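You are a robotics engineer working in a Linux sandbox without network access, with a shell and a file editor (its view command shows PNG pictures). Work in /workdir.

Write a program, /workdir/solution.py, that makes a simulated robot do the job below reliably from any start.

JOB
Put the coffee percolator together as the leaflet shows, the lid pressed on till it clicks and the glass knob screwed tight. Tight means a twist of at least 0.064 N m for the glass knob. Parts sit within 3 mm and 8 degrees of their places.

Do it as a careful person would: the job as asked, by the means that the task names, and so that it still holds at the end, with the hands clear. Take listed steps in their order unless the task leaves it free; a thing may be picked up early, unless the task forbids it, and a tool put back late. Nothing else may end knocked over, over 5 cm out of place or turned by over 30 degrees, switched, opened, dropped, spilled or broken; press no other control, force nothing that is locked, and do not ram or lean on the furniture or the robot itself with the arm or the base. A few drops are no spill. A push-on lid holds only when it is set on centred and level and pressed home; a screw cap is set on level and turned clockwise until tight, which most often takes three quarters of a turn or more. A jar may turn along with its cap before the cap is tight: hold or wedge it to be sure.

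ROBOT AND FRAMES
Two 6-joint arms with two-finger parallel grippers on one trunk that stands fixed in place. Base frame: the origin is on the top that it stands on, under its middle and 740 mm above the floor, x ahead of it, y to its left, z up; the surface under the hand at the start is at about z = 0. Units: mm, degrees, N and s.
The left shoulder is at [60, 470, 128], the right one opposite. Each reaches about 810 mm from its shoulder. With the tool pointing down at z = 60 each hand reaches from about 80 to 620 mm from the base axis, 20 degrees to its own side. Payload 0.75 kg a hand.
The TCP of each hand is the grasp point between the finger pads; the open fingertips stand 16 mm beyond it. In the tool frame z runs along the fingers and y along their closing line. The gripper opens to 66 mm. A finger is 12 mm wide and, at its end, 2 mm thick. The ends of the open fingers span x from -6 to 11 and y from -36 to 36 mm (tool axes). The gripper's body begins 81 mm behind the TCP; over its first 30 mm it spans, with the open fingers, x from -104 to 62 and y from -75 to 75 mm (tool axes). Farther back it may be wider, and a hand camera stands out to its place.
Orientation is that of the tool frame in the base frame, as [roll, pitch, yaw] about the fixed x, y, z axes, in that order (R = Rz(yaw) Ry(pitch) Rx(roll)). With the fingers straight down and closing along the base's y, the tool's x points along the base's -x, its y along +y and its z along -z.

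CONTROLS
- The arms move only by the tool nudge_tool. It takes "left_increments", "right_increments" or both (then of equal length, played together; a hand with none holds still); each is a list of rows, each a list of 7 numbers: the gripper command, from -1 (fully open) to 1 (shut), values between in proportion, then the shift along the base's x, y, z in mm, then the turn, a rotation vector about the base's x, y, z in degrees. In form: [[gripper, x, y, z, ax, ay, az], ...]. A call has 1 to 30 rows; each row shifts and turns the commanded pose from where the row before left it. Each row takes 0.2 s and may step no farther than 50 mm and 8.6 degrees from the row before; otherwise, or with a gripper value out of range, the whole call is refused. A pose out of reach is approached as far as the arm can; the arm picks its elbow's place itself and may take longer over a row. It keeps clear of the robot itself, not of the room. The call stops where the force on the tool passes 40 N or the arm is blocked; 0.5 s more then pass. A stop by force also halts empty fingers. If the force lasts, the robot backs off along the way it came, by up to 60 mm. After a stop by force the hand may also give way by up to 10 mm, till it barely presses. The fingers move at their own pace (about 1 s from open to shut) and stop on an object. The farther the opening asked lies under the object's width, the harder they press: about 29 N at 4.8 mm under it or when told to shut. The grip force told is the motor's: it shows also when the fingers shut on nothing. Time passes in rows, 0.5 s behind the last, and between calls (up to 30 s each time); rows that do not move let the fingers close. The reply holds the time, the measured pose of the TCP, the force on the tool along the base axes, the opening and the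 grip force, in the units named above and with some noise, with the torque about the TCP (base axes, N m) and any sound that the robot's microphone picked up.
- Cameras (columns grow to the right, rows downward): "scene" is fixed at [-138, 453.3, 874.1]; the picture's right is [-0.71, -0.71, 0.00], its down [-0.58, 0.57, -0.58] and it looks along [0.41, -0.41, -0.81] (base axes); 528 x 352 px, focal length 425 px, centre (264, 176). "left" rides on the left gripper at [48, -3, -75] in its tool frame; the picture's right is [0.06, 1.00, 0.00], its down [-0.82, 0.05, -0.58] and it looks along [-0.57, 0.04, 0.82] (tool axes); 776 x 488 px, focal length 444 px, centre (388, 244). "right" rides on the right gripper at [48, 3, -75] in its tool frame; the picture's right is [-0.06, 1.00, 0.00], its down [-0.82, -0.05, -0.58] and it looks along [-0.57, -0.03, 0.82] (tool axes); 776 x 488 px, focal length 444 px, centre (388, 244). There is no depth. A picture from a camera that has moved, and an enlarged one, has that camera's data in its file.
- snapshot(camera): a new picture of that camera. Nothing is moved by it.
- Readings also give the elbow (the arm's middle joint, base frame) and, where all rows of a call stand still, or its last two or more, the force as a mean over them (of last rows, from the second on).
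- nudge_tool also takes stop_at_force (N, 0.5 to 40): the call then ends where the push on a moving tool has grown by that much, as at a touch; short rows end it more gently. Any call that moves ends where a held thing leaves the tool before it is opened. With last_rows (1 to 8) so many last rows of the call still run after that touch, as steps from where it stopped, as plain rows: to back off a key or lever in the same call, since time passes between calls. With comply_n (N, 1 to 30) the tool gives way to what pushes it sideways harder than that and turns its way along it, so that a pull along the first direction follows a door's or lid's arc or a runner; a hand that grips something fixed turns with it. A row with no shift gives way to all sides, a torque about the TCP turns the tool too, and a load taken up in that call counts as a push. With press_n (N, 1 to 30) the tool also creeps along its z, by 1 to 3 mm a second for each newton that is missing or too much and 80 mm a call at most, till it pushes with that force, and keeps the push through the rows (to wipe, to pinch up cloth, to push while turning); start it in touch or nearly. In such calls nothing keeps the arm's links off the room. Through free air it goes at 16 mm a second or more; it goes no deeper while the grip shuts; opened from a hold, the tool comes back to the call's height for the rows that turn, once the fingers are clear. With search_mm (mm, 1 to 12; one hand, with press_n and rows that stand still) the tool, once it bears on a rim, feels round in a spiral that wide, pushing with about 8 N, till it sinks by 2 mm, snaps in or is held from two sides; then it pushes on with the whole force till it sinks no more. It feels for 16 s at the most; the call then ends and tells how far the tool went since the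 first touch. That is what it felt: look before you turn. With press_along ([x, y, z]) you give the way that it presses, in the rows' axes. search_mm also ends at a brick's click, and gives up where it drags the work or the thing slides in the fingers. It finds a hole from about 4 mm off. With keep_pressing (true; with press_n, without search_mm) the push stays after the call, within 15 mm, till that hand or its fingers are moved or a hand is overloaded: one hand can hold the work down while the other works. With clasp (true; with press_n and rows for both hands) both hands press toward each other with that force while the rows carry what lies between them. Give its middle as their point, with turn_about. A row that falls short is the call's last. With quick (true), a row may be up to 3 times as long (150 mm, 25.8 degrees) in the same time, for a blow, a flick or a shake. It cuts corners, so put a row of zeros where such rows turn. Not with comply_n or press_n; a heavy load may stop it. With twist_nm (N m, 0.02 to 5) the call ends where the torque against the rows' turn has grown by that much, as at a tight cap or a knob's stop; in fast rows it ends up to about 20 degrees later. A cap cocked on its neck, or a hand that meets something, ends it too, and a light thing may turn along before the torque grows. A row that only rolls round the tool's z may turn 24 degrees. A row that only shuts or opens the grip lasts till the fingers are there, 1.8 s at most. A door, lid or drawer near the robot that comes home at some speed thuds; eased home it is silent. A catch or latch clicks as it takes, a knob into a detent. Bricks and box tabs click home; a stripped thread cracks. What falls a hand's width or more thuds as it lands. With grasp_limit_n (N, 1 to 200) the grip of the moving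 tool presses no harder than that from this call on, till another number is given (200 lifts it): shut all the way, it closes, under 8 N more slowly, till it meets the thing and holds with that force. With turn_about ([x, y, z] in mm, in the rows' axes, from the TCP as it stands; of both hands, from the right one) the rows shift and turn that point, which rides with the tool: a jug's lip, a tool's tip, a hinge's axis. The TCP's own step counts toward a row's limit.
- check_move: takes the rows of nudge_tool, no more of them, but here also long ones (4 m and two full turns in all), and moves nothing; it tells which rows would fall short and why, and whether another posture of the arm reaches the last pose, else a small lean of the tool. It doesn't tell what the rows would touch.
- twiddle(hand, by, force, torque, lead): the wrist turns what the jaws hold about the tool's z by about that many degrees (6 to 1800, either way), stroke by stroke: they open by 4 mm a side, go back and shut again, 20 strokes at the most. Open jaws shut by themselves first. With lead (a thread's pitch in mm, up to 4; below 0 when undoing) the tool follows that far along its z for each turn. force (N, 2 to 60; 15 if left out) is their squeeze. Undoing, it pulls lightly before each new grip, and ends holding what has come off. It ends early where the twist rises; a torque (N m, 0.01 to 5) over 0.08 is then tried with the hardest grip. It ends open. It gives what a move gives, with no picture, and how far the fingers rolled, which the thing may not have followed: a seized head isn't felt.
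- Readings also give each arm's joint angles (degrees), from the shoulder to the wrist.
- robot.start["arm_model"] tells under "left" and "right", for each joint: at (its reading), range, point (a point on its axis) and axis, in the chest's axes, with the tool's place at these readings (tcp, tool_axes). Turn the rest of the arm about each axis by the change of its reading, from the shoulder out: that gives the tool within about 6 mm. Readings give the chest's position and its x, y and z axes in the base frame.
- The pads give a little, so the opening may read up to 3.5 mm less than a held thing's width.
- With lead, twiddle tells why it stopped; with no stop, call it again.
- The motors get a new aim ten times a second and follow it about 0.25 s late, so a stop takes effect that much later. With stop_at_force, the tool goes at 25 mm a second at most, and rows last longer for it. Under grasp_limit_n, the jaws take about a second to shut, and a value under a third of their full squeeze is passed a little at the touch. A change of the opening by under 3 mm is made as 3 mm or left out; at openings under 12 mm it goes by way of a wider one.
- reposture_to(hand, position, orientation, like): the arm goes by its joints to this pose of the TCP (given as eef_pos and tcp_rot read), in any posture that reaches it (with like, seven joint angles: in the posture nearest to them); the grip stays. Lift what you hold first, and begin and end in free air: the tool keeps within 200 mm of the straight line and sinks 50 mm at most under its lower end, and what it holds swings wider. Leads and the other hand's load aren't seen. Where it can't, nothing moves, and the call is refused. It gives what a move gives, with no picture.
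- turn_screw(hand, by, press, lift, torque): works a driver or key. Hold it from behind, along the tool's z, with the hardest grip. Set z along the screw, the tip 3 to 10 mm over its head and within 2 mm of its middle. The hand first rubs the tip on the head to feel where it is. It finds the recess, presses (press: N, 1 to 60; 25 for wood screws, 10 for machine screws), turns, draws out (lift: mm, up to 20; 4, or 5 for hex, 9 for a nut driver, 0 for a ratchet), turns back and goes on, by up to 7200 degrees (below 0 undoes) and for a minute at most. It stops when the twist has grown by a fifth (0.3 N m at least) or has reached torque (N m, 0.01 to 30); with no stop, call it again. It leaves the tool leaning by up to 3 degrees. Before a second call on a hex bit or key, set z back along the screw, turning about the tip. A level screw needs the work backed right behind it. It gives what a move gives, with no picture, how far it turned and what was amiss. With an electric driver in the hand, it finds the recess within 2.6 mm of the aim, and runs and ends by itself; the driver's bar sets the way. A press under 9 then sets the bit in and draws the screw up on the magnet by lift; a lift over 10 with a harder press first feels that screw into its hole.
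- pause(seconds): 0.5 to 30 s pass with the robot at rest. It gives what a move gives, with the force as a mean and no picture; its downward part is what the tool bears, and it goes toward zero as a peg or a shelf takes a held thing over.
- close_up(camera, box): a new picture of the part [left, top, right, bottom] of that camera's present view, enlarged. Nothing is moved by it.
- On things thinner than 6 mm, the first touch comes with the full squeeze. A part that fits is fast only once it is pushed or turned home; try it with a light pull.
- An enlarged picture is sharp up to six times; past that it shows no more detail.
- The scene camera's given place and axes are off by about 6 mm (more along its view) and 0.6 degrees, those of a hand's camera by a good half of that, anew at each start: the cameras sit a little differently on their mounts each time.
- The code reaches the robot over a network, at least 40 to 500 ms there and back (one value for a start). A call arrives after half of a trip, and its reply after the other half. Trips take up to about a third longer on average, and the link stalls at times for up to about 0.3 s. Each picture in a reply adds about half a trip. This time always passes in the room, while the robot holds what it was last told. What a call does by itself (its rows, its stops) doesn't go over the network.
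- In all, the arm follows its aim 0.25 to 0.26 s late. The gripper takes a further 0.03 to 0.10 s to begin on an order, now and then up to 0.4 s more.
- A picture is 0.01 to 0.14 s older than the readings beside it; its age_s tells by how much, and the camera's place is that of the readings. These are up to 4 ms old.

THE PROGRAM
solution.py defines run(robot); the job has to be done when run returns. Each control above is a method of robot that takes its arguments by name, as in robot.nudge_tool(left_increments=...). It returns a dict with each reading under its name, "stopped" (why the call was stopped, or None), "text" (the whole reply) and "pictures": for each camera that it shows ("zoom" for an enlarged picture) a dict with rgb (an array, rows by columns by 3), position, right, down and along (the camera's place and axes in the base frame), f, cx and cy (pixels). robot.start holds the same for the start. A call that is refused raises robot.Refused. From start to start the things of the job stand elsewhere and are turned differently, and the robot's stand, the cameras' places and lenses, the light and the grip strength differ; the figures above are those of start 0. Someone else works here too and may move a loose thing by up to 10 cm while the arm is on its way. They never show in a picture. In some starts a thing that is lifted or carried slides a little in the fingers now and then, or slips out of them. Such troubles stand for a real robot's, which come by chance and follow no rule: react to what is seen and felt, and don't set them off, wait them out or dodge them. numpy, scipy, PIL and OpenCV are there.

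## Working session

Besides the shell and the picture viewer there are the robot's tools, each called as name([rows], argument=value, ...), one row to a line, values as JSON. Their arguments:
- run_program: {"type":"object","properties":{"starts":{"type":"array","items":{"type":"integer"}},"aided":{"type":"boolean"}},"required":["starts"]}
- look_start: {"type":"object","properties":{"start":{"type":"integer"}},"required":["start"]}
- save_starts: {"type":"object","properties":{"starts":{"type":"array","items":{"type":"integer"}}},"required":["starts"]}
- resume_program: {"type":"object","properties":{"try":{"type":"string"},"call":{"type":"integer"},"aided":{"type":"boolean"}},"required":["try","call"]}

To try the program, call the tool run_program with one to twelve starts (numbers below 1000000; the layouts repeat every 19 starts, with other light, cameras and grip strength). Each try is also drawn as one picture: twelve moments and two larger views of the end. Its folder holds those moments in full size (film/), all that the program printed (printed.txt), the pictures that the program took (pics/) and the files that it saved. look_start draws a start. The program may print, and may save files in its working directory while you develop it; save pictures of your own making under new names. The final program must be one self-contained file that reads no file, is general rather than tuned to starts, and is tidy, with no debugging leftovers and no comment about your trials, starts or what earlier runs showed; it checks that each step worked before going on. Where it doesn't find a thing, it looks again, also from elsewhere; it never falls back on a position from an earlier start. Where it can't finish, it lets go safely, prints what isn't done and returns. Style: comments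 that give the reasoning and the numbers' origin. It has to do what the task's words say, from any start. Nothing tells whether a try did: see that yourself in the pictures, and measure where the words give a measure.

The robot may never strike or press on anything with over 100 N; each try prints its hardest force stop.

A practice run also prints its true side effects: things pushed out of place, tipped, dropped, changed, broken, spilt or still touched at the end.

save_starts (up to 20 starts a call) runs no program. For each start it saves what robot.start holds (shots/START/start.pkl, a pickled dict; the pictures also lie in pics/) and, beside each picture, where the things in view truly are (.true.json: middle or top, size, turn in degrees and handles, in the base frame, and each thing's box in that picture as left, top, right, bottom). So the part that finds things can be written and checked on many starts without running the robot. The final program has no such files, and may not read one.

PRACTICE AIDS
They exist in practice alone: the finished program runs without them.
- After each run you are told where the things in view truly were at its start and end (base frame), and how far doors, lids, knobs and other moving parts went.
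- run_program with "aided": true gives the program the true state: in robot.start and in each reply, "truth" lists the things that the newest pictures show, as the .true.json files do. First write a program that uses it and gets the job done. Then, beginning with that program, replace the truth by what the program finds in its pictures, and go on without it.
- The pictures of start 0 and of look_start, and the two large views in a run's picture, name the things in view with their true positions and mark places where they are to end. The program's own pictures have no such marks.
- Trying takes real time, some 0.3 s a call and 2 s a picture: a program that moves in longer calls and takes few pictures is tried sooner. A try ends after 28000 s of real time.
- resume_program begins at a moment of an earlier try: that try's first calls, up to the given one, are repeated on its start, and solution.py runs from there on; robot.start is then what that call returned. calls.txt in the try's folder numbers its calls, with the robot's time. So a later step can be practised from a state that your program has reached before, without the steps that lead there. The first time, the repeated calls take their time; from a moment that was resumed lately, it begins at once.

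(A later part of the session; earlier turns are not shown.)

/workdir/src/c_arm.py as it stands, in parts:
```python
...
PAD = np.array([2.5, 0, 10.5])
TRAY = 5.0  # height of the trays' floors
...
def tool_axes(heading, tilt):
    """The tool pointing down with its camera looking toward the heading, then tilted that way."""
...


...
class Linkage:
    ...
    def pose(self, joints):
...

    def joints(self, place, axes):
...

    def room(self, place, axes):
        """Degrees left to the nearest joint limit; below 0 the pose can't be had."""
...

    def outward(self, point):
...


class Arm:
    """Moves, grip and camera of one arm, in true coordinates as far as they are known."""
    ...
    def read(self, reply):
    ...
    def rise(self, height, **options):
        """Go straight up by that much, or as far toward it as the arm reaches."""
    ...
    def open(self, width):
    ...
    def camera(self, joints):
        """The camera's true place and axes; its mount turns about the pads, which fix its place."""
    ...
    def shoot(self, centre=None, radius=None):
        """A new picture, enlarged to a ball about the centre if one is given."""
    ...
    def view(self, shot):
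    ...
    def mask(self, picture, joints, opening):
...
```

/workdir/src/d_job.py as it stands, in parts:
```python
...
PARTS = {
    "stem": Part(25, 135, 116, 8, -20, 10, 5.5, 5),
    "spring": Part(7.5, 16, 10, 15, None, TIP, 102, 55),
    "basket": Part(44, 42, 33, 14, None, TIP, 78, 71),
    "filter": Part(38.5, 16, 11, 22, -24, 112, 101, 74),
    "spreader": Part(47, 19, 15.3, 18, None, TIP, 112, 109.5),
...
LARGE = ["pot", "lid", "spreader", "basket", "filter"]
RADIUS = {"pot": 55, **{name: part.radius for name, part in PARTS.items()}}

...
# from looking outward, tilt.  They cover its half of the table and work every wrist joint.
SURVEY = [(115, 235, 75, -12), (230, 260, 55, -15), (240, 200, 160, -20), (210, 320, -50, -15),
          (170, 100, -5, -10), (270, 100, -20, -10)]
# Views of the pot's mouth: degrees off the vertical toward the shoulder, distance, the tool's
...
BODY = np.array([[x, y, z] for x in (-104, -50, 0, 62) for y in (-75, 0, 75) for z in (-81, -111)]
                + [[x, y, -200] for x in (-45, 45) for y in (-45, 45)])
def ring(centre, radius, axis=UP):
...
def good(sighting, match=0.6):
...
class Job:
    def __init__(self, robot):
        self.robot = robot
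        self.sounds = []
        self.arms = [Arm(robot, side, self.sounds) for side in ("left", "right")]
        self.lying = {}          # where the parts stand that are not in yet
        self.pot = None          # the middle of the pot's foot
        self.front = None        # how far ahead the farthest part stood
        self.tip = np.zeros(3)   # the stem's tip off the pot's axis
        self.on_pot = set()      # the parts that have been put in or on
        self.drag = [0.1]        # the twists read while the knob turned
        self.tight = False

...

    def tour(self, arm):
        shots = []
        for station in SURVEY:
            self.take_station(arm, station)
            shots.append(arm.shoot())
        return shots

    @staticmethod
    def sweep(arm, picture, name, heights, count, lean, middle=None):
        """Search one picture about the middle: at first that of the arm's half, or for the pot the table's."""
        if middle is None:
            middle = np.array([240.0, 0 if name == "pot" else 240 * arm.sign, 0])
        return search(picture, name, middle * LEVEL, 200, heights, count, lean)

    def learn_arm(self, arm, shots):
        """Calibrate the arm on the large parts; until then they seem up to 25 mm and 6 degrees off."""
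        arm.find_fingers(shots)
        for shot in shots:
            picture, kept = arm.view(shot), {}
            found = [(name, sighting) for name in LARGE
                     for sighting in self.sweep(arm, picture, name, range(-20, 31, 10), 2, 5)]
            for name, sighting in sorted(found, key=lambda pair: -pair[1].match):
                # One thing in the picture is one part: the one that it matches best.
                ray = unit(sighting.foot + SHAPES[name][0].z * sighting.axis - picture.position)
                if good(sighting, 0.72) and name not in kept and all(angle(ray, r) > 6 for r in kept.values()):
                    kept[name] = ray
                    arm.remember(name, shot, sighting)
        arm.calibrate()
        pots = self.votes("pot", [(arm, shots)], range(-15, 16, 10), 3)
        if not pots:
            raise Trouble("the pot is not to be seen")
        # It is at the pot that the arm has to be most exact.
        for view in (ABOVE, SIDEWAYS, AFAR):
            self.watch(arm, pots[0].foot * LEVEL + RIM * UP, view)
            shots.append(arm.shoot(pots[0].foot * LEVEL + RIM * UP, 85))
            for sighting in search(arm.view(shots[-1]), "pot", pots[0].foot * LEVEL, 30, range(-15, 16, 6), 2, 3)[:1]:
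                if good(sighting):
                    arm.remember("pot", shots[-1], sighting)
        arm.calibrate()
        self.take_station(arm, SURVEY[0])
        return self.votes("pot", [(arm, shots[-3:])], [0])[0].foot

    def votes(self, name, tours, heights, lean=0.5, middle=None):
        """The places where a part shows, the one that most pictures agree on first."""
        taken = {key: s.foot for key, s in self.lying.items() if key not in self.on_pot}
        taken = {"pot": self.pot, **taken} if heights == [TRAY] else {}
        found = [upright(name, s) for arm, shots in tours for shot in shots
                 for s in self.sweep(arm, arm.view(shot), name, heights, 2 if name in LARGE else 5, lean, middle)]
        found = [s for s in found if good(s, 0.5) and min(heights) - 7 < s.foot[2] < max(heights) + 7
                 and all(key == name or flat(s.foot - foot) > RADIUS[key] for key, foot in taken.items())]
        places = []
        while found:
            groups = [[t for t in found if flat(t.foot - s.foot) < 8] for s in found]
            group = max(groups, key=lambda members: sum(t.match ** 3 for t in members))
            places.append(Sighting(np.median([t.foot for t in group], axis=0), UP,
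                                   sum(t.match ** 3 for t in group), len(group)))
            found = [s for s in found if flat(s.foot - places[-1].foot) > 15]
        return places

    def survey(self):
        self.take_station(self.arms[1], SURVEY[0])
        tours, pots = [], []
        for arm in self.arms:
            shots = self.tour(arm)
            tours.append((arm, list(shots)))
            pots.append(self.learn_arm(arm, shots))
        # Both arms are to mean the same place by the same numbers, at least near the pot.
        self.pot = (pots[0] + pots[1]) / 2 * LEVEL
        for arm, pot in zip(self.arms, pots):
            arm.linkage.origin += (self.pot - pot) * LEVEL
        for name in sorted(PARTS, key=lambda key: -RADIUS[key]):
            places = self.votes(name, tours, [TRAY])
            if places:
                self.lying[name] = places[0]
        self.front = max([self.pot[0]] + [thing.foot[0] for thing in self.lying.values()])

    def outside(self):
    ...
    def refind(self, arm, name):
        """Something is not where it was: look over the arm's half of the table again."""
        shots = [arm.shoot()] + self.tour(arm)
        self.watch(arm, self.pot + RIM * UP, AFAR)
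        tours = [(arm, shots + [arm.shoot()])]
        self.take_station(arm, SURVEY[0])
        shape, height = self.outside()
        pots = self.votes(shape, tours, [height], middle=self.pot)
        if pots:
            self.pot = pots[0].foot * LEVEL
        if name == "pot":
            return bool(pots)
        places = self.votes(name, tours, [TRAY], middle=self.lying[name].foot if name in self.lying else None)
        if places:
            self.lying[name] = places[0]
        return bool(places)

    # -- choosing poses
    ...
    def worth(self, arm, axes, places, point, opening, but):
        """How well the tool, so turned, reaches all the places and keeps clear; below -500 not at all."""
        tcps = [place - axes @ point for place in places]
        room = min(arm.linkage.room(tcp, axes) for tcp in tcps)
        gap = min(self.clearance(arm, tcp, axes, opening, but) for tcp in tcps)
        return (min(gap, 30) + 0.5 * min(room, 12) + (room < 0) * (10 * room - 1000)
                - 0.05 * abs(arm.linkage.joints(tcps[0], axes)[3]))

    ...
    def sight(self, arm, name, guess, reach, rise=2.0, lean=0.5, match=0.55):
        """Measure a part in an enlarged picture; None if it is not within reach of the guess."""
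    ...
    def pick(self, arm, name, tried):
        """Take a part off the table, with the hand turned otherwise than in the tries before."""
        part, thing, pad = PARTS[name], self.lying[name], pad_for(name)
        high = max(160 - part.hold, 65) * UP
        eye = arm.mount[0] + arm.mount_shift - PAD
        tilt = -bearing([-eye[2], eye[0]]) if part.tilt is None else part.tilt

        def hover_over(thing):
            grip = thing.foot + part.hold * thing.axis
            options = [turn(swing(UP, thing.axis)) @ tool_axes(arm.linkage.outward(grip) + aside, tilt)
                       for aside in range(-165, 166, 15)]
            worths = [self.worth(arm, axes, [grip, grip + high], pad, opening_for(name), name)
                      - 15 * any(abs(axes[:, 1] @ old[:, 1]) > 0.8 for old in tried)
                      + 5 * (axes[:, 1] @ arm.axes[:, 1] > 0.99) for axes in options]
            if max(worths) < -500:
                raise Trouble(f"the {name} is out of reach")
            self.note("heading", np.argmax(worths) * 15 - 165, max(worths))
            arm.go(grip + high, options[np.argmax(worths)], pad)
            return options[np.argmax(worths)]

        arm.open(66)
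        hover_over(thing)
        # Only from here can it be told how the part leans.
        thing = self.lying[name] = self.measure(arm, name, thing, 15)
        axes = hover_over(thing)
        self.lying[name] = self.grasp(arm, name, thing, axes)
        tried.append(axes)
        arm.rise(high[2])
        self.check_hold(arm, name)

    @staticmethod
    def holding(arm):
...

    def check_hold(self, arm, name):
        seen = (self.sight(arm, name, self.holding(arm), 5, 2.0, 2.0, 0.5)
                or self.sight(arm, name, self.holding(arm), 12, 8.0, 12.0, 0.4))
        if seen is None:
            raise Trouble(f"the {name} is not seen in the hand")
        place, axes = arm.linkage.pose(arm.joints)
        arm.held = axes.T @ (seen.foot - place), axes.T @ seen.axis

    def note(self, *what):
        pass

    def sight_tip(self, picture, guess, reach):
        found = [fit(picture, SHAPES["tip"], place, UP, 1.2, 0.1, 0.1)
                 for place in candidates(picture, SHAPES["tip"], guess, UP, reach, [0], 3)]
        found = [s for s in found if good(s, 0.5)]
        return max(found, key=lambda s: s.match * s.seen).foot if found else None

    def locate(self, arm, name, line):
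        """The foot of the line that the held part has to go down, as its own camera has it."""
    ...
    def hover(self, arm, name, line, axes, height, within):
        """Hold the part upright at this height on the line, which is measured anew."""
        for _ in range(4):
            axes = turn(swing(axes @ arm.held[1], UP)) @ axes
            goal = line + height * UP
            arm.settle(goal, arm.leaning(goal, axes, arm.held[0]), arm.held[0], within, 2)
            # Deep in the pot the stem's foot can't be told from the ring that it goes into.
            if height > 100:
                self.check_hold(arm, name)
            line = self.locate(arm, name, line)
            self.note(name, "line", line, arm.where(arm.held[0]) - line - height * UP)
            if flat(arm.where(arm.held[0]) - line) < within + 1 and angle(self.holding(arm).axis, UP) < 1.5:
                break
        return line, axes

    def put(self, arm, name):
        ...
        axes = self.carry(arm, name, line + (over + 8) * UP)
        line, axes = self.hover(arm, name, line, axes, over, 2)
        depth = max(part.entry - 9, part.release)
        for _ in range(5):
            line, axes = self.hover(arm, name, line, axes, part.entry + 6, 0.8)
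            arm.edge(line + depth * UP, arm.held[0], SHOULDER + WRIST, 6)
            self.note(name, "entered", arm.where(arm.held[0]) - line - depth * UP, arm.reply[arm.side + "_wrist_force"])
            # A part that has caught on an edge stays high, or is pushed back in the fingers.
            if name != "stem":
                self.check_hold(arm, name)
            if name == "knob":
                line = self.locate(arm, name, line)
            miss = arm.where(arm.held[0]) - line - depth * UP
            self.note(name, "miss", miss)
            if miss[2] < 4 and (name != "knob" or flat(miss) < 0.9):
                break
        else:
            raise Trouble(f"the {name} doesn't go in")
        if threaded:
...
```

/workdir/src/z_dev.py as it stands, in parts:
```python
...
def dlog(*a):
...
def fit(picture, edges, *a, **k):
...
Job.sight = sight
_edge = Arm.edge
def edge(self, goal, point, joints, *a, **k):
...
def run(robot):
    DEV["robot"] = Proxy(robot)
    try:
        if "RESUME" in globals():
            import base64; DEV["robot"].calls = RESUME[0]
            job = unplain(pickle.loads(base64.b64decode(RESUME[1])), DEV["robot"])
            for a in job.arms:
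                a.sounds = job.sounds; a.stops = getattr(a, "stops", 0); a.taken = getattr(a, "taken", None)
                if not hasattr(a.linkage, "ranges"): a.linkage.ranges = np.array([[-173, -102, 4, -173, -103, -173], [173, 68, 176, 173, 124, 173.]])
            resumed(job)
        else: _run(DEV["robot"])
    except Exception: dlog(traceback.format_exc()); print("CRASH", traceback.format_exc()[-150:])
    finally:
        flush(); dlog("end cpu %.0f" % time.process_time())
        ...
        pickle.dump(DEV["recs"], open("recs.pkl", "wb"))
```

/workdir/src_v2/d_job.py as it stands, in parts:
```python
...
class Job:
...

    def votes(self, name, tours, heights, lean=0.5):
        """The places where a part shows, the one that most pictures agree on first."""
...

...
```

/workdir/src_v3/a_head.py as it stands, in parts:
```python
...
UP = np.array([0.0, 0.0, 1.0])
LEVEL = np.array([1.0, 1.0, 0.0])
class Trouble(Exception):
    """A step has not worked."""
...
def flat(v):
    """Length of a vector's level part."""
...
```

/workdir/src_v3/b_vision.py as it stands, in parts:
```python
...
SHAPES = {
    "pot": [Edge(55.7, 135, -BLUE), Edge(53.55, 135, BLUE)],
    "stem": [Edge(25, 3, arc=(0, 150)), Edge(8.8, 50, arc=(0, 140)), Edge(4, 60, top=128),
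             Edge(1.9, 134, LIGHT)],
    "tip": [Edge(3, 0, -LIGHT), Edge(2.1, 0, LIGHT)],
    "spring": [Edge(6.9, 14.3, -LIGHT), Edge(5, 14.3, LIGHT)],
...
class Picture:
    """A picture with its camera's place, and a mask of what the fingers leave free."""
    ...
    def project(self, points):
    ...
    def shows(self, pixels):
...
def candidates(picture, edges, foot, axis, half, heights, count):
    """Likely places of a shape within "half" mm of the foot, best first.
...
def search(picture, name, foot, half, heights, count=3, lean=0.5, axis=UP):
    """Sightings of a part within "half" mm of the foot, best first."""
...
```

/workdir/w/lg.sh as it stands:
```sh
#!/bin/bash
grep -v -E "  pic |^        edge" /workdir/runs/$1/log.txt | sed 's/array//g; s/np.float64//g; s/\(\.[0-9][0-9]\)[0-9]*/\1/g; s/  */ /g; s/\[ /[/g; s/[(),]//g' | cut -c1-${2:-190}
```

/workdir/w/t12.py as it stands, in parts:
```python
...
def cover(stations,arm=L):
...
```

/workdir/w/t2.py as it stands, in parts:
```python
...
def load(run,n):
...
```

```bash
cd /workdir && python3 - <<'EOF'
__name__='x'
exec(open('/workdir/w/t12.py').read())
arm=L
P=np.array([[x,y,15.] for x in range(0,431,25) for y in range(110,411,25) if np.hypot(x-60,y-470)>135])
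def cov(st):
    x,y,aside,tilt=st
    place=np.array([x,y,240.]); ax=tool_axes(arm.linkage.outward(place)+aside,tilt)
    q=arm.linkage.joints(place-ax@PAD,ax); B=place-ax@PAD+BODY@ax.T
    ok=arm.linkage.room(place-ax@PAD,ax)>12 and np.hypot(*B[:,:2].T).min()>100 and B[:,0].max()<372 and q[1]>-42 and q[0]>-105
    if not ok: return None
    pic=Picture(arm.lens,*arm.camera(q)); arm.mask(pic,q,66)
    pts=(P[:,None]+ring(np.zeros(3),25)[None,::2]).reshape(-1,3)
    return (pic.shows(pic.project(pts)).reshape(len(P),-1).mean(1)>.8)&(((pic.position-P)[:,2]/np.linalg.norm(pic.position-P,axis=1))>.72)
base=sum(c.astype(int) for c in map(cov,SURVEY) if c is not None); print([cov(s) is None for s in SURVEY])
C={}
for x in range(20,201,30):
  for y in range(200,341,30):
    for a in range(-165,166,30):
      for t in (-25,-15,-5):
        c=cov((x,y,a,t))
        if c is not None: C[(x,y,a,t)]=c
val=lambda n:np.array([0,1,1.6,1.8,1.85,1.87,1.9,1.9,1.9,1.9])[n].mean()
ks=sorted(C,key=lambda k:-val(base+C[k]))[:40]
print(val(base),[(k,round(val(base+C[k]),3)) for k in ks[:4]])
pairs=sorted(((val(base+C[a]+C[b]),a,b) for a in ks for b in C),reverse=True)[:6]; print(pairs)
cover(SURVEY+list(pairs[0][1:]))
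EOF
```

```text
[False, False, False, False, False, False]
1.335211267605634 [((50, 320, 15, -15), np.float64(1.549)), ((200, 290, -105, -25), np.float64(1.537)), ((200, 200, -135, -25), np.float64(1.535)), ((80, 200, 165, -25), np.float64(1.532))]
[(np.float64(1.6659154929577467), (200, 200, -135, -25), (50, 320, 15, -15)), (np.float64(1.6659154929577467), (50, 320, 15, -15), (200, 200, -135, -25)), (np.float64(1.660610328638498), (50, 320, 15, -15), (200, 200, 105, -15)), (np.float64(1.6599530516431926), (200, 290, -105, -25), (50, 320, 15, -15)), (np.float64(1.6599530516431926), (50, 320, 15, -15), (200, 290, -105, -25)), (np.float64(1.657887323943662), (50, 320, 15, -15), (50, 320, 15, -15))]
(115, 235, 75, -12) [-67. -21. 107. -15.  96. -64.] room 26 pole 177 xmax 247
(230, 260, 55, -15) [-42. -11.  99. -15. 100. -45.] room 22 pole 272 xmax 369
(240, 200, 160, -20) [ -50.  -21.  109.  -13.   72. -151.] room 21 pole 234 xmax 319
(210, 320, -50, -15) [-54. -21. 108.   6. 102.  44.] room 20 pole 229 xmax 288
(170, 100, -5, -10) [-74.  12.  70.  -3. 106.   6.] room 16 pole 112 xmax 269
(270, 100, -20, -10) [-62.  21.  58.  -0. 109.  21.] room 13 pole 208 xmax 365
(200, 200, -135, -25) [-78. -22. 112.  18.  76. 119.] room 40 pole 176 xmax 237
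(50, 320, 15, -15) [-90. -30. 115.  -7. 108. -10.] room 14 pole 174 xmax 150
      -20  10  40  70 100 130 160 190 220 250 280 310 340 370 400 430 460 490
 460    .   .   .   .   1   1   2   2   2   1   1   1   .   .   .   .   .   .
 425    .   .   1   1   2   2   2   2   2   1   1   1   .   .   .   1   1   .
 390    .   1   2   1   2   2   2   3   2   2   2   2   1   2   1   1   1   1
 355    1   3   3   4   5   3   3   4   4   3   3   5   3   3   2   2   1   1
 320    1   2   2   3   4   5   3   4   4   4   5   5   3   3   3   2   2   1
 285    2   2   2   2   4   4   4   5   4   4   5   3   2   2   2   1   1   1
 250    1   2   2   2   3   5   5   5   5   5   5   2   2   2   2   1   1   1
 215    1   2   2   2   3   4   5   6   5   5   5   3   2   2   3   2   2   1
 180    2   2   2   2   4   4   5   5   5   5   4   3   3   4   3   1   1   1
 145    2   2   2   3   5   5   4   4   6   5   4   3   2   3   2   2   2   2
 110    1   2   2   3   4   4   4   3   6   5   3   4   3   2   1   1   1   1
  75    2   2   4   4   5   4   4   4   6   4   2   2   2   .   .   .   .   .
  40    2   1   2   2   3   3   3   3   5   5   2   2   1   1   .   .   .   .
   5    .   .   .   .   1   2   1   2   3   2   2   1   1   1   .   .   .   .
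 -30    .   .   .   .   .   1   2   2   3   2   2   2   1   1   1   .   .   .
 -65    .   .   .   .   1   1   1   3   3   2   2   2   2   1   1   1   .   .
-100    .   .   .   .   1   1   1   2   2   2   2   2   2   2   1   1   1   .
```

```bash
cd /workdir && python3 - <<'EOF'
import re,glob,collections
D=collections.defaultdict(list); F=collections.defaultdict(list)
for f in sorted(glob.glob('runs/02[234]_*/log.txt')):
    for l in open(f):
        if l.startswith('votes'):
            n=l.split()[1]; v=eval(l[l.index('['):])
            if v: D[n].append((v[0][1],f[-10:-8]))
            if len(v)>1: F[n].append((v[1][1],v[1][2],v[1][0][:2],f[-10:-8]))
for n in D: print(n,sorted(x for x in D[n] if x[1]!='31')[:7],'\n   false',sorted(F[n],reverse=True)[:4])
EOF
for r in 30 33 34 36 37 38 41; do echo "## $r"; w/lg.sh 024_start$r 130 | grep -B2 -A5 -E "^!! (pick|put filter)" | grep -v "^== re" | head -16; done
```

```text
pot [(0.52, '40'), (0.65, 't4'), (0.79, '28'), (0.79, '29'), (0.8, 't3'), (0.82, '23'), (0.86, '27')] 
   false []
lid [(0.15, 't3'), (1.54, '22'), (1.55, '22'), (1.56, '22'), (1.56, '22'), (1.58, '22'), (1.59, '22')] 
   false []
spreader [(1.56, 't4'), (1.95, '23'), (2.36, '27'), (2.53, '34'), (2.73, '29'), (2.81, '32'), (2.82, '37')] 
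   false [(0.81, 2, [197.0, -267.0], '37'), (0.71, 2, [204.0, -208.0], '23'), (0.7, 3, [191.0, -220.0], '25'), (0.7, 2, [236.0, -300.0], '29')]
basket [(1.41, '27'), (1.83, '22'), (2.05, '32'), (2.08, '29'), (2.21, '28'), (2.21, '39'), (2.25, '40')] 
   false []
filter [(2.0, '33'), (2.91, '39'), (2.94, '41'), (2.98, 't3'), (3.0, '22'), (3.0, '30'), (3.0, 't7')] 
   false []
stem [(2.1, '37'), (2.13, '23'), (2.21, '25'), (2.25, '36'), (2.28, 't4'), (2.3, '28'), (2.37, '38')] 
   false [(0.14, 1, [323.0, 157.0], '39'), (0.14, 1, [163.0, -338.0], 't3'), (0.13, 1, [163.0, -338.0], '22')]
knob [(0.21, '27'), (0.68, 't7'), (0.77, '34'), (0.98, '39'), (1.09, '30'), (1.18, '29'), (1.19, '32')] 
   false [(0.21, 1, [497.0, 121.0], '31'), (0.21, 1, [496.0, 125.0], '31'), (0.21, 1, [357.0, 187.0], '36'), (0.2, 1, [478.0, 166.0], '31')]
spring [(2.44, '25'), (2.53, 't6'), (2.76, '39'), (2.82, '36'), (2.88, '41'), (2.88, 't3'), (2.94, '22')] 
   false [(0.82, 3, [357.0, -93.0], '31'), (0.51, 2, [413.0, -141.0], '33'), (0.33, 1, [389.0, 89.0], '30'), (0.32, 1, [457.0, 103.0], '22')]
## 30
 heading -150 33.76
 sight spring None pad [139.62 140.77 47.77] w 65.6
!! pick spring the spring is not where it was
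votes pot [[166.0 -27.0 -0.0] 1.51 2]
votes spring [[85.0 131.0 5.0] 4.0 4]
== pick spring call 140 t 300.5 149.3 cpu 38
## 33
 heading -120 39.06
 sight spring None pad [119.99 130.7 46.66] w 65.8
!! pick spring the spring is not where it was
votes pot [[204.0 -45.0 -1.0] 1.67 3]
votes spring [[174.0 133.0 5.0] 3.97 4]
== pick spring call 151 t 390.8 184.2 cpu 38
## 34
 heading -60 39.89
 sight basket None pad [223.01 -243.17 71.46] w 65.9
!! pick basket the basket is not where it was
votes pot [[276.0 -33.0 0.0] 2.47 3]
votes basket [[248.0 -298.0 4.0] 4.28 5]
== pick basket call 193 t 337.2 405.5 cpu 39
## 36
 sight stem [326.24 220.02 5.84] [-0.07 -0.22 -0.22] [-0.15 -0.14] 0.68 pad [326.83 218.79 123.17] w 34.0
 >> 83 nudge_tool stopped in row 5 left hand: the held thing left the tool; the commanded pose is now the measured one stopped in 
!! pick stem the left arm was stopped: stopped in row 5 left hand: the held thing left the tool; the commanded pose is now the mea
votes pot [[247.0 19.0 -0.0] 1.64 3]
votes stem [[329.0 220.0 5.0] 2.93 4]
== pick stem call 112 t 277.1 164.1 cpu 38
--
 sight filter None pad [182.76 321.08 164.61] w 20.8
 sight filter None pad [182.76 321.08 164.61] w 20.8
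!! pick filter the filter is not seen in the hand
 pot [246.35 18.73 0.17] tip [0.04 -1.11 140. ]
== put filter call 278 t 540.1 554.4 cpu 42
 sight filter [246.8  17.15 152.13] [-0.05 -0.55 0.04] [0.25 -0.35] 0.97 pad [246.96 17.31 162.32] w 20.8
 filter line [246.16 18.07 0.02] [0.64 -0.92 0.1 ]
## 37
 heading -45 40.16
 sight spreader None pad [348.78 271.11 49.33] w 65.7
!! pick spreader the spreader is not where it was
votes pot [[262.0 -56.0 -0.0] 1.95 3]
votes spreader [[304.0 241.0 5.0] 4.56 5]
== pick spreader call 299 t 596.8 445.2 cpu 42
--
 sight lid [360.25 -265.93 6.6 ] [0.43 -0.42 0.03] [-0.13 -0.23] 0.92 pad [359.27 -265.87 32.48] w 61.9
 >> 468 nudge_tool stopped in row 10 right hand: the held thing left the tool; the commanded pose is now the measured one heard: t
!! pick lid the right arm was stopped: stopped in row 10 right hand: the held thing left the tool; the commanded pose is now the m
votes pot [[262.0 -56.0 -0.0] 2.52 3]
votes lid [[361.0 -257.0 6.0] 4.6 5]
== pick lid call 496 t 897.9 1011.5 cpu 48
## 38
 heading -45 35.61
 sight lid None pad [301.28 -220.14 62.41] w 66.0
!! pick lid the lid is not where it was
votes pot [[195.0 24.0 -0.0] 2.0 3]
votes lid [[242.0 -223.0 5.0] 4.65 5]
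== pick lid call 328 t 545.0 614.7 cpu 43
## 41
 heading 105 39.41
 sight basket None pad [97.13 -177.68 73.18] w 66.0
!! pick basket the basket is not where it was
votes pot [[188.0 4.0 -0.0] 2.16 3]
votes basket [[98.0 -249.0 5.0] 2.94 4]
== pick basket call 196 t 320.9 400.3 cpu 39
```

```bash
cd /workdir && python3 - <<'EOF'
p='src/d_job.py'; s=open(p).read()
def rep(a,b):
    global s
    assert s.count(a)==1,(s.count(a),a)
    s=s.replace(a,b)
rep('''SURVEY = [(115, 235, 75, -12), (230, 260, 55, -15), (240, 200, 160, -20), (210, 320, -50, -15),
          (170, 100, -5, -10), (270, 100, -20, -10)]''','''SURVEY = [(115, 235, 75, -12), (230, 260, 55, -15), (240, 200, 160, -20), (50, 320, 15, -15),
          (210, 320, -50, -15), (200, 200, -135, -25), (170, 100, -5, -10), (270, 100, -20, -10)]''')
rep('''    def sweep(arm, picture, name, heights, count, lean, middle=None):
        """Search one picture about the middle: at first that of the arm's half, or for the pot the table's."""
        if middle is None:
            middle = np.array([240.0, 0 if name == "pot" else 240 * arm.sign, 0])
        return search(picture, name, middle * LEVEL, 200, heights, count, lean)
''','''    def sweep(picture, name, heights, count, lean):
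        """Search the stretch of table that a picture shows."""
        along = picture.axes[:, 2]
        middle = picture.position + along * (heights[0] + SHAPES[name][0].z - picture.position[2]) / along[2]
        return search(picture, name, middle * LEVEL, 220, heights, count, lean)
''')
rep("self.sweep(arm, picture, name, range(-20, 31, 10), 2, 5)","self.sweep(picture, name, range(-20, 31, 10), 2, 5)")
rep("def votes(self, name, tours, heights, lean=0.5, middle=None):","def votes(self, name, tours, heights, lean=0.5):")
rep("self.sweep(arm, arm.view(shot), name, heights, 2 if name in LARGE else 5, lean, middle)]","self.sweep(arm.view(shot), name, heights, 2 if name in LARGE else 5, lean)]")
rep('''        for name in sorted(PARTS, key=lambda key: -RADIUS[key]):
            places = self.votes(name, tours, [TRAY])
            if places:
                self.lying[name] = places[0]
        self.front = max([self.pot[0]] + [thing.foot[0] for thing in self.lying.values()])
''','''        self.front = self.pot[0]
        for name in sorted(PARTS, key=lambda key: -RADIUS[key]):
            if self.find(name, tours) and self.lying[name].match > SURE:
                self.front = max(self.front, self.lying[name].foot[0])

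    def find(self, name, tours):
        """Note where a part stands.  A faint sighting counts once, and not if it may be the leaflet's."""
        for place in self.votes(name, tours, [TRAY]):
            if place.match > SURE or (place.foot[0] < self.front + 40
                                      and all(flat(place.foot - foot) > 10 for foot in self.faint)):
                self.lying[name] = place
                self.faint += [place.foot] * int(place.match <= SURE)
                return True
        return False
''')
rep('''        pots = self.votes(shape, tours, [height], middle=self.pot)
        if pots:
            self.pot = pots[0].foot * LEVEL
        if name == "pot":
            return bool(pots)
        places = self.votes(name, tours, [TRAY], middle=self.lying[name].foot if name in self.lying else None)
        if places:
            self.lying[name] = places[0]
        return bool(places)
''','''        pots = [s for s in self.votes(shape, tours, [height]) if s.match > SURE / 2]
        if pots:
            self.pot = pots[0].foot * LEVEL
        return bool(pots) if name == "pot" else self.find(name, tours)
''')
rep('''        self.front = None        # how far ahead the farthest part stood
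''','''        self.front = None        # how far ahead the farthest part stood
        self.faint = []          # faint sightings that have been followed up
''')
rep('''RADIUS = {"pot": 55,''','''SURE = 1.2  # a vote (the matches cubed, summed) that takes two good pictures at least
RADIUS = {"pot": 55,''')
rep('''        arm.rise(high[2])
        self.check_hold(arm, name)
''','''        arm.rise(high[2])
''')
rep('''    def check_hold(self, arm, name):
        seen = (self.sight(arm, name, self.holding(arm), 5, 2.0, 2.0, 0.5)
                or self.sight(arm, name, self.holding(arm), 12, 8.0, 12.0, 0.4))
        if seen is None:
            raise Trouble(f"the {name} is not seen in the hand")
        place, axes = arm.linkage.pose(arm.joints)
''','''    def check_hold(self, arm, name):
        """Measure how the part sits in the fingers, where it may have slid."""
        seen = self.holding(arm)
        if name == "stem":
            # The camera looks along the stem, so only the size of its tip shows how far it has slid.
            top = seen.foot + PARTS[name].height * seen.axis
            picture = Picture(arm.shoot(top, 12).raw, *arm.camera(arm.joints))
            tip = fit(picture, SHAPES["tip"], top, seen.axis, 2.5, 0.1, 12)
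            if good(tip):
                seen = seen._replace(foot=seen.foot + (tip.foot - top) @ seen.axis * seen.axis)
        # Deep in the pot the stem's foot can't be told from the ring that it goes into.
        if seen.foot[2] > 60:
            seen = (self.sight(arm, name, seen, 5, 0.5 if name == "stem" else 2.0, 2.0, 0.5)
                    or self.sight(arm, name, seen, 12, 8.0, 12.0, 0.4))
        if seen is None:
            raise Trouble(f"the {name} is not seen in the hand")
        place, axes = arm.linkage.pose(arm.joints)
''')
rep('''            # Deep in the pot the stem's foot can't be told from the ring that it goes into.
            if height > 100:
                self.check_hold(arm, name)
''','''            self.check_hold(arm, name)
''')
rep('''            if name != "stem":
                self.check_hold(arm, name)
''','''            self.check_hold(arm, name)
''')
rep('''    def sight_tip(self, picture, guess, reach):
        found = [fit(picture, SHAPES["tip"], place, UP, 1.2, 0.1, 0.1)
                 for place in candidates(picture, SHAPES["tip"], guess, UP, reach, [0], 3)]
        found = [s for s in found if good(s, 0.5)]
        return max(found, key=lambda s: s.match * s.seen).foot if found else None
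''','''    @staticmethod
    def sight_tip(picture, guess, reach):
        """Where the tip of the standing stem is; None if it is not within reach of the guess."""
        found = [fit(picture, SHAPES["tip"], place, UP, 1.2, 0.1, 0.1)
                 for place in [guess] + candidates(picture, SHAPES["tip"], guess, UP, reach, [0], 3)]
        best = max(found, key=lambda s: s.match * s.seen)
        # In the lid's shadow it is faint, and counts if it is where expected and stands out.
        rival = max([s.match for s in found if flat(s.foot - best.foot) > 1.5] + [0.13])
        return best.foot if good(best, min(0.5, 1.5 * rival) if flat(best.foot - guess) < 4 else 0.5) else None
''')
rep('''        return (min(gap, 30) + 0.5 * min(room, 12) + (room < 0) * (10 * room - 1000)
''','''        return (min(gap, 30) + 0.5 * min(room, 12) + (room < 0 or gap < -60) * (10 * min(room, 0) - 1000)
''')
open(p,'w').write(s)
p='src/z_dev.py'; s=open(p).read()
rep('''            for a in job.arms:
''','''            job.faint = getattr(job, "faint", [])
            for a in job.arms:
''')
s=s.replace('''_edge = Arm.edge''','''_ch = Job.check_hold
def check_hold(self, arm, name):
    b = self.holding(arm).foot; _ch(self, arm, name)
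    if name == "stem": dlog("    stem slid", self.holding(arm).foot - b)
Job.check_hold = check_hold
_edge = Arm.edge''')
open(p,'w').write(s)
EOF
w/mk.sh; cat > w/t13.py <<'EOF'
exec(open('/workdir/w/lib.py').read())
data=pickle.load(open('w/tips.pkl','rb'))
rng=np.random.default_rng(1); bad=0; false=0;N=0
for run,n,d,g in data:
    p=object.__new__(Picture); p.__dict__.update(d)
    for k in range(4):
        t=Job.sight_tip(p,g[0]+rng.uniform(-2.3,2.3,3)*LEVEL,7)
        if t is None or flat(t-g[0])>.8: print(run,n,None if t is None else t-g[0])
EOF
python3 w/t13.py
```

```text
1372 solution.py
024_start39 61 [ 0.72 -0.62  0.  ]
```

run_program(starts=[31,39,37,42,43,44,45,46,47,48,49,50])

```text
start 31: the program ran to its end; ended at 987 s after 454 calls; force stops 0; side effects: none; picture: runs/025_start31/film.png
truly, at the start (base frame, mm): percolator pot middle [153.0, 17.0, 68.0], turned 98.0 degrees; pump stem middle [238.0, 189.0, 73.0], turned -92.0 degrees; coil spring middle [174.0, 183.0, 13.0], turned -12.0 degrees; coffee basket middle [67.0, -193.0, 26.0], turned -87.0 degrees; mesh filter middle [75.0, 286.0, 13.0], turned -126.0 degrees; water spreader middle [191.0, 278.0, 15.0], turned -92.0 degrees; percolator lid middle [212.0, -226.0, 21.0], turned -70.0 degrees; glass knob middle [57.0, -293.0, 21.0], turned 30.0 degrees; pump tray middle [155.0, 242.0, 7.0], turned -92.0 degrees; percolator leaflet middle [424.0, 3.0, 133.0], turned -91.0 degrees; basket tray middle [142.0, -221.0, 6.0], turned -87.0 degrees
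truly, at the end (base frame, mm): percolator pot middle [153.0, 22.0, 68.0], turned 93.0 degrees; coffee basket middle [154.0, 15.0, 93.0], turned -177.0 degrees; water spreader middle [153.0, 15.0, 119.0], turned 167.0 degrees; percolator lid middle [153.0, 16.0, 143.0], turned -49.0 degrees; glass knob middle [153.0, 16.0, 169.0], turned 80.0 degrees; pump tray middle [155.0, 242.0, 7.0], turned -92.0 degrees; basket tray middle [142.0, -221.0, 6.0], turned -87.0 degrees; percolator leaflet middle [424.0, 3.0, 133.0], turned -91.0 degrees
The percolator is put together, the lid clicked home and the knob tight.

start 39: the program ran to its end; ended at 862 s after 469 calls; force stops 0; side effects: none; picture: runs/025_start39/film.png
truly, at the start (base frame, mm): percolator pot middle [229.0, -33.0, 68.0], turned -33.0 degrees; pump stem middle [339.0, 175.0, 73.0], turned -85.0 degrees; coil spring middle [162.0, 127.0, 13.0], turned -2.0 degrees; coffee basket middle [172.0, -238.0, 26.0], turned -90.0 degrees; mesh filter middle [156.0, 250.0, 13.0], turned -158.0 degrees; water spreader middle [281.0, 258.0, 15.0], turned -85.0 degrees; percolator lid middle [319.0, -235.0, 21.0], turned 47.0 degrees; pump tray middle [250.0, 217.0, 7.0], turned -85.0 degrees; percolator leaflet middle [523.0, -54.0, 133.0], turned -92.0 degrees; basket tray middle [245.0, -270.0, 6.0], turned -90.0 degrees
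truly, at the end (base frame, mm): percolator pot middle [226.0, -29.0, 68.0], turned -40.0 degrees; pump stem middle [222.0, -25.0, 72.0], turned -110.0 degrees; coil spring middle [221.0, -25.0, 64.0], turned -34.0 degrees; coffee basket middle [222.0, -25.0, 93.0], turned 163.0 degrees; water spreader middle [222.0, -25.0, 119.0], turned 125.0 degrees; percolator lid middle [221.0, -25.0, 143.0], turned 64.0 degrees; glass knob middle [221.0, -25.0, 169.0], turned -74.0 degrees; basket tray middle [245.0, -270.0, 6.0], turned -90.0 degrees; pump tray middle [252.0, 213.0, 7.0], turned -84.0 degrees
With the spring: the place for the spring is not where it was.
The percolator is put together, the lid clicked home and the knob tight.

start 37: the program ran to its end; ended at 1120 s after 538 calls; force stops 0; side effects: none; picture: runs/025_start37/film.png
truly, at the start (base frame, mm): percolator pot middle [266.0, -58.0, 68.0], turned -20.0 degrees; pump stem middle [387.0, 179.0, 73.0], turned -96.0 degrees; coil spring middle [215.0, 187.0, 13.0], turned 5.0 degrees; coffee basket middle [198.0, -263.0, 26.0], turned 19.0 degrees; mesh filter middle [236.0, 254.0, 13.0], turned 69.0 degrees; water spreader middle [347.0, 272.0, 15.0], turned -96.0 degrees; percolator lid middle [353.0, -265.0, 21.0], turned 73.0 degrees; glass knob middle [329.0, -381.0, 18.0], turned -171.0 degrees; pump tray middle [308.0, 238.0, 7.0], turned -96.0 degrees; basket tray middle [278.0, -267.0, 6.0], turned -93.0 degrees; percolator leaflet middle [578.0, -59.0, 133.0], turned -91.0 degrees
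truly, at the end (base frame, mm): percolator pot middle [264.0, -59.0, 68.0], turned -22.0 degrees; pump stem middle [258.0, -58.0, 72.0], turned -131.0 degrees; coffee basket middle [258.0, -58.0, 93.0], turned -80.0 degrees; mesh filter middle [258.0, -58.0, 83.0], turned 163.0 degrees; water spreader middle [258.0, -58.0, 119.0], turned 8.0 degrees; percolator lid middle [258.0, -56.0, 143.0], turned 115.0 degrees; glass knob middle [258.0, -56.0, 169.0], turned 16.0 degrees; basket tray middle [278.0, -267.0, 6.0], turned -93.0 degrees; pump tray middle [308.0, 238.0, 7.0], turned -96.0 degrees
With the spreader: the spreader is not where it was.
With the lid: the place for the lid is not where it was.
With the lid: the place for the lid is not where it was.
The percolator is put together, the lid clicked home and the knob tight.

start 42: the program ran to its end; ended at 916 s after 531 calls; force stops 0; side effects: none; picture: runs/025_start42/film.png
truly, at the start (base frame, mm): percolator pot middle [302.0, -22.0, 68.0], turned -19.0 degrees; pump stem middle [381.0, 212.0, 73.0], turned -92.0 degrees; coffee basket middle [206.0, -208.0, 26.0], turned 98.0 degrees; mesh filter middle [224.0, 299.0, 13.0], turned -92.0 degrees; water spreader middle [334.0, 302.0, 15.0], turned -92.0 degrees; percolator lid middle [337.0, -198.0, 21.0], turned 103.0 degrees; glass knob middle [233.0, -336.0, 18.0], turned 25.0 degrees; pump tray middle [297.0, 265.0, 7.0], turned -92.0 degrees; basket tray middle [294.0, -224.0, 6.0], turned -88.0 degrees; percolator leaflet middle [572.0, 0.0, 133.0], turned -92.0 degrees
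truly, at the end (base frame, mm): percolator pot middle [301.0, -21.0, 68.0], turned -21.0 degrees; pump stem middle [295.0, -20.0, 72.0], turned -119.0 degrees; coffee basket middle [295.0, -20.0, 93.0], turned 97.0 degrees; water spreader middle [294.0, -20.0, 119.0], turned 107.0 degrees; percolator lid middle [295.0, -19.0, 143.0], turned 90.0 degrees; glass knob middle [295.0, -19.0, 169.0], turned 150.0 degrees; pump tray middle [297.0, 265.0, 7.0], turned -92.0 degrees; basket tray middle [294.0, -224.0, 6.0], turned -88.0 degrees
With the filter: the filter is not where it was.
With the filter: the left arm was stopped: stopped in row 7 (left hand): the held thing left the tool; the commanded pose is now the measured one.
The percolator is put together, the lid clicked home and the knob tight.

start 43: the program ran to its end; ended at 880 s after 454 calls; force stops 0; side effects: none; picture: runs/025_start43/film.png
truly, at the start (base frame, mm): percolator pot middle [178.0, -54.0, 68.0], turned 21.0 degrees; pump stem middle [283.0, 142.0, 73.0], turned -88.0 degrees; coil spring middle [161.0, 141.0, 13.0], turned 87.0 degrees; coffee basket middle [129.0, -236.0, 26.0], turned -92.0 degrees; mesh filter middle [121.0, 219.0, 13.0], turned -88.0 degrees; water spreader middle [231.0, 229.0, 15.0], turned -88.0 degrees; percolator lid middle [277.0, -253.0, 21.0], turned -72.0 degrees; glass knob middle [120.0, -327.0, 21.0], turned -75.0 degrees; percolator leaflet middle [475.0, 57.0, 133.0], turned -93.0 degrees; pump tray middle [197.0, 189.0, 7.0], turned -88.0 degrees; basket tray middle [201.0, -271.0, 6.0], turned -92.0 degrees
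truly, at the end (base frame, mm): percolator pot middle [178.0, -57.0, 68.0], turned 19.0 degrees; pump stem middle [171.0, -60.0, 72.0], turned 100.0 degrees; coil spring middle [172.0, -60.0, 64.0], turned 32.0 degrees; coffee basket middle [171.0, -59.0, 93.0], turned -63.0 degrees; water spreader middle [171.0, -59.0, 119.0], turned 128.0 degrees; percolator lid middle [171.0, -59.0, 143.0], turned -45.0 degrees; glass knob middle [171.0, -59.0, 169.0], turned -76.0 degrees; pump tray middle [197.0, 189.0, 7.0], turned -88.0 degrees; basket tray middle [201.0, -271.0, 6.0], turned -92.0 degrees; percolator leaflet middle [475.0, 57.0, 133.0], turned -93.0 degrees
The percolator is put together, the lid clicked home and the knob tight.

start 44: the program ran to its end; ended at 850 s after 485 calls; force stops 0; side effects: none; picture: runs/025_start44/film.png
truly, at the start (base frame, mm): percolator pot middle [256.0, 5.0, 68.0], turned -148.0 degrees; pump stem middle [331.0, 225.0, 73.0], turned -87.0 degrees; coil spring middle [149.0, 314.0, 13.0], turned 42.0 degrees; coffee basket middle [188.0, -223.0, 26.0], turned -88.0 degrees; mesh filter middle [170.0, 226.0, 13.0], turned 119.0 degrees; water spreader middle [276.0, 310.0, 15.0], turned -87.0 degrees; percolator lid middle [325.0, -250.0, 21.0], turned -88.0 degrees; pump tray middle [243.0, 270.0, 7.0], turned -87.0 degrees; percolator leaflet middle [529.0, -23.0, 133.0], turned -93.0 degrees; basket tray middle [263.0, -253.0, 6.0], turned -88.0 degrees
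truly, at the end (base frame, mm): percolator pot middle [259.0, 8.0, 68.0], turned -150.0 degrees; pump stem middle [265.0, 11.0, 72.0], turned -112.0 degrees; coffee basket middle [265.0, 11.0, 93.0], turned 170.0 degrees; mesh filter middle [264.0, 11.0, 83.0], turned -144.0 degrees; water spreader middle [265.0, 10.0, 119.0], turned 12.0 degrees; percolator lid middle [265.0, 12.0, 143.0], turned -60.0 degrees; glass knob middle [265.0, 12.0, 169.0], turned 169.0 degrees; pump tray middle [243.0, 270.0, 7.0], turned -87.0 degrees; basket tray middle [263.0, -253.0, 6.0], turned -88.0 degrees
With the spreader: the spreader is not where it was.
The percolator is put together, the lid clicked home and the knob tight.

start 45: the program ran to its end; ended at 924 s after 524 calls; force stops 0; side effects: none; picture: runs/025_start45/film.png
truly, at the start (base frame, mm): percolator pot middle [208.0, -52.0, 68.0], turned -91.0 degrees; pump stem middle [330.0, 152.0, 73.0], turned -89.0 degrees; coil spring middle [162.0, 263.0, 13.0], turned -174.0 degrees; coffee basket middle [172.0, -238.0, 26.0], turned -90.0 degrees; mesh filter middle [167.0, 174.0, 13.0], turned -18.0 degrees; water spreader middle [278.0, 238.0, 15.0], turned -89.0 degrees; percolator lid middle [320.0, -254.0, 21.0], turned 2.0 degrees; glass knob middle [302.0, -388.0, 16.0], turned -109.0 degrees; pump tray middle [244.0, 200.0, 7.0], turned -89.0 degrees; percolator leaflet middle [530.0, -60.0, 133.0], turned -95.0 degrees; basket tray middle [245.0, -270.0, 6.0], turned -90.0 degrees
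truly, at the end (base frame, mm): percolator pot middle [208.0, -52.0, 68.0], turned -91.0 degrees; pump stem middle [209.0, -46.0, 72.0], turned 116.0 degrees; coffee basket middle [209.0, -45.0, 93.0], turned -121.0 degrees; water spreader middle [209.0, -46.0, 119.0], turned 127.0 degrees; percolator lid middle [208.0, -44.0, 143.0], turned 33.0 degrees; glass knob middle [208.0, -44.0, 169.0], turned -66.0 degrees; pump tray middle [244.0, 200.0, 7.0], turned -89.0 degrees; basket tray middle [245.0, -270.0, 6.0], turned -90.0 degrees
With the basket: the right arm was stopped: stopped in row 9 (right hand): the held thing left the tool; the commanded pose is now the measured one.
The percolator is put together, the lid clicked home and the knob tight.

start 46: the program ran to its end; ended at 1776 s after 828 calls; force stops 0; side effects: none; picture: runs/025_start46/film.png
truly, at the start (base frame, mm): percolator pot middle [308.0, -41.0, 68.0], turned 50.0 degrees; pump stem middle [387.0, 159.0, 73.0], turned -93.0 degrees; coil spring middle [317.0, 167.0, 13.0], turned -150.0 degrees; coffee basket middle [197.0, -264.0, 26.0], turned -169.0 degrees; mesh filter middle [231.0, 248.0, 13.0], turned -93.0 degrees; water spreader middle [341.0, 249.0, 15.0], turned -93.0 degrees; percolator lid middle [338.0, -277.0, 21.0], turned -86.0 degrees; glass knob middle [261.0, -393.0, 18.0], turned 7.0 degrees; pump tray middle [304.0, 212.0, 7.0], turned -93.0 degrees; basket tray middle [276.0, -281.0, 6.0], turned -86.0 degrees; percolator leaflet middle [568.0, 57.0, 133.0], turned -91.0 degrees
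truly, at the end (base frame, mm): percolator pot middle [308.0, -41.0, 68.0], turned 50.0 degrees; pump stem middle [290.0, 103.0, 17.0], turned -48.0 degrees; coffee basket middle [197.0, -264.0, 26.0], turned -169.0 degrees; mesh filter middle [231.0, 248.0, 13.0], turned -93.0 degrees; water spreader middle [341.0, 249.0, 15.0], turned -93.0 degrees; percolator lid middle [338.0, -277.0, 21.0], turned -86.0 degrees; glass knob middle [261.0, -393.0, 18.0], turned 7.0 degrees; basket tray middle [276.0, -281.0, 6.0], turned -86.0 degrees; pump tray middle [304.0, 212.0, 7.0], turned -93.0 degrees
With the stem: the left arm was stopped: stopped in row 5 (left hand): the held thing left the tool; the commanded pose is now the measured one.
With the stem: the stem is not to be found.
With the stem: the stem is not to be found.
With the stem: the stem is not to be found.
With the stem: the stem is not to be found.
With the stem: the stem is not to be found.
With the stem: the stem is not to be found.
With the stem: the stem is not to be found.
With the stem: the stem is not to be found.
With the stem: the stem is not to be found.
With the stem: the stem is not to be found.
With the stem: the stem is not to be found.
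Not done, since the stem could not be fitted.  Still to be fitted: stem, spring, basket, filter, spreader, lid, knob.

start 47: the program ran to its end; ended at 746 s after 434 calls; force stops 0; side effects: none; picture: runs/025_start47/film.png
truly, at the start (base frame, mm): percolator pot middle [170.0, 14.0, 68.0], turned -102.0 degrees; pump stem middle [348.0, 209.0, 73.0], turned -86.0 degrees; coil spring middle [300.0, 182.0, 13.0], turned -19.0 degrees; coffee basket middle [169.0, -204.0, 26.0], turned -88.0 degrees; mesh filter middle [192.0, 209.0, 13.0], turned 90.0 degrees; water spreader middle [292.0, 293.0, 15.0], turned -86.0 degrees; percolator lid middle [305.0, -231.0, 21.0], turned -88.0 degrees; glass knob middle [204.0, -306.0, 21.0], turned -61.0 degrees; pump tray middle [260.0, 253.0, 7.0], turned -86.0 degrees; basket tray middle [243.0, -233.0, 6.0], turned -88.0 degrees; percolator leaflet middle [530.0, 35.0, 133.0], turned -86.0 degrees
truly, at the end (base frame, mm): percolator pot middle [167.0, 17.0, 68.0], turned -107.0 degrees; coffee basket middle [169.0, 22.0, 93.0], turned 162.0 degrees; water spreader middle [169.0, 22.0, 119.0], turned 93.0 degrees; percolator lid middle [169.0, 23.0, 143.0], turned 73.0 degrees; glass knob middle [169.0, 23.0, 169.0], turned -13.0 degrees; basket tray middle [243.0, -233.0, 6.0], turned -88.0 degrees; pump tray middle [260.0, 253.0, 7.0], turned -86.0 degrees
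The percolator is put together, the lid clicked home and the knob tight.

start 48: the program ran to its end; ended at 770 s after 463 calls; force stops 0; side effects: none; picture: runs/025_start48/film.png
truly, at the start (base frame, mm): percolator pot middle [295.0, -48.0, 68.0], turned -130.0 degrees; pump stem middle [379.0, 138.0, 73.0], turned -97.0 degrees; coffee basket middle [232.0, -303.0, 26.0], turned -81.0 degrees; mesh filter middle [219.0, 174.0, 13.0], turned -35.0 degrees; water spreader middle [340.0, 232.0, 15.0], turned -97.0 degrees; percolator lid middle [370.0, -314.0, 21.0], turned -81.0 degrees; glass knob middle [271.0, -378.0, 21.0], turned 30.0 degrees; pump tray middle [301.0, 198.0, 7.0], turned -97.0 degrees; percolator leaflet middle [579.0, -33.0, 133.0], turned -89.0 degrees; basket tray middle [309.0, -323.0, 6.0], turned -81.0 degrees
truly, at the end (base frame, mm): percolator pot middle [292.0, -44.0, 68.0], turned -135.0 degrees; pump stem middle [296.0, -39.0, 72.0], turned -121.0 degrees; coffee basket middle [296.0, -39.0, 93.0], turned 171.0 degrees; mesh filter middle [296.0, -39.0, 83.0], turned 63.0 degrees; water spreader middle [296.0, -39.0, 119.0], turned 175.0 degrees; percolator lid middle [296.0, -39.0, 143.0], turned -52.0 degrees; glass knob middle [296.0, -39.0, 169.0], turned 55.0 degrees; pump tray middle [301.0, 198.0, 7.0], turned -97.0 degrees; basket tray middle [309.0, -323.0, 6.0], turned -81.0 degrees
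The percolator is put together, the lid clicked home and the knob tight.

start 49: the program ran to its end; ended at 762 s after 448 calls; force stops 0; side effects: none; picture: runs/025_start49/film.png
truly, at the start (base frame, mm): percolator pot middle [176.0, -34.0, 68.0], turned -51.0 degrees; pump stem middle [280.0, 140.0, 73.0], turned -90.0 degrees; coil spring middle [148.0, 134.0, 13.0], turned 119.0 degrees; coffee basket middle [122.0, -238.0, 26.0], turned -90.0 degrees; mesh filter middle [120.0, 222.0, 13.0], turned -90.0 degrees; water spreader middle [230.0, 228.0, 15.0], turned -90.0 degrees; percolator lid middle [261.0, -249.0, 21.0], turned -177.0 degrees; glass knob middle [196.0, -387.0, 16.0], turned 126.0 degrees; percolator leaflet middle [457.0, -16.0, 133.0], turned -88.0 degrees; pump tray middle [195.0, 190.0, 7.0], turned -90.0 degrees; basket tray middle [195.0, -270.0, 6.0], turned -90.0 degrees
truly, at the end (base frame, mm): percolator pot middle [175.0, -34.0, 68.0], turned -56.0 degrees; pump stem middle [171.0, -29.0, 72.0], turned -116.0 degrees; coffee basket middle [172.0, -29.0, 93.0], turned 176.0 degrees; water spreader middle [171.0, -29.0, 119.0], turned -178.0 degrees; percolator lid middle [171.0, -29.0, 143.0], turned -152.0 degrees; glass knob middle [171.0, -29.0, 169.0], turned 160.0 degrees; basket tray middle [195.0, -270.0, 6.0], turned -90.0 degrees; pump tray middle [195.0, 190.0, 7.0], turned -90.0 degrees; percolator leaflet middle [457.0, -16.0, 133.0], turned -88.0 degrees
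The percolator is put together, the lid clicked home and the knob tight.

start 50: the program ran to its end; ended at 863 s after 511 calls; force stops 0; side effects: none; picture: runs/025_start50/film.png
truly, at the start (base frame, mm): percolator pot middle [153.0, 17.0, 68.0], turned 98.0 degrees; pump stem middle [238.0, 189.0, 73.0], turned -92.0 degrees; coil spring middle [174.0, 183.0, 13.0], turned -12.0 degrees; coffee basket middle [67.0, -193.0, 26.0], turned -87.0 degrees; mesh filter middle [75.0, 286.0, 13.0], turned -126.0 degrees; water spreader middle [191.0, 278.0, 15.0], turned -92.0 degrees; percolator lid middle [212.0, -226.0, 21.0], turned -70.0 degrees; glass knob middle [57.0, -293.0, 21.0], turned 30.0 degrees; pump tray middle [155.0, 242.0, 7.0], turned -92.0 degrees; percolator leaflet middle [424.0, 3.0, 133.0], turned -91.0 degrees; basket tray middle [142.0, -221.0, 6.0], turned -87.0 degrees
truly, at the end (base frame, mm): percolator pot middle [154.0, 20.0, 68.0], turned 97.0 degrees; pump stem middle [156.0, 13.0, 72.0], turned -114.0 degrees; coffee basket middle [155.0, 14.0, 93.0], turned -170.0 degrees; water spreader middle [155.0, 13.0, 119.0], turned 171.0 degrees; percolator lid middle [155.0, 14.0, 143.0], turned -50.0 degrees; glass knob middle [155.0, 14.0, 169.0], turned 83.0 degrees; pump tray middle [155.0, 242.0, 7.0], turned -92.0 degrees; basket tray middle [142.0, -221.0, 6.0], turned -87.0 degrees; percolator leaflet middle [424.0, 3.0, 133.0], turned -91.0 degrees
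With the filter: the filter is not where it was.
The percolator is put together, the lid clicked home and the knob tight.
```

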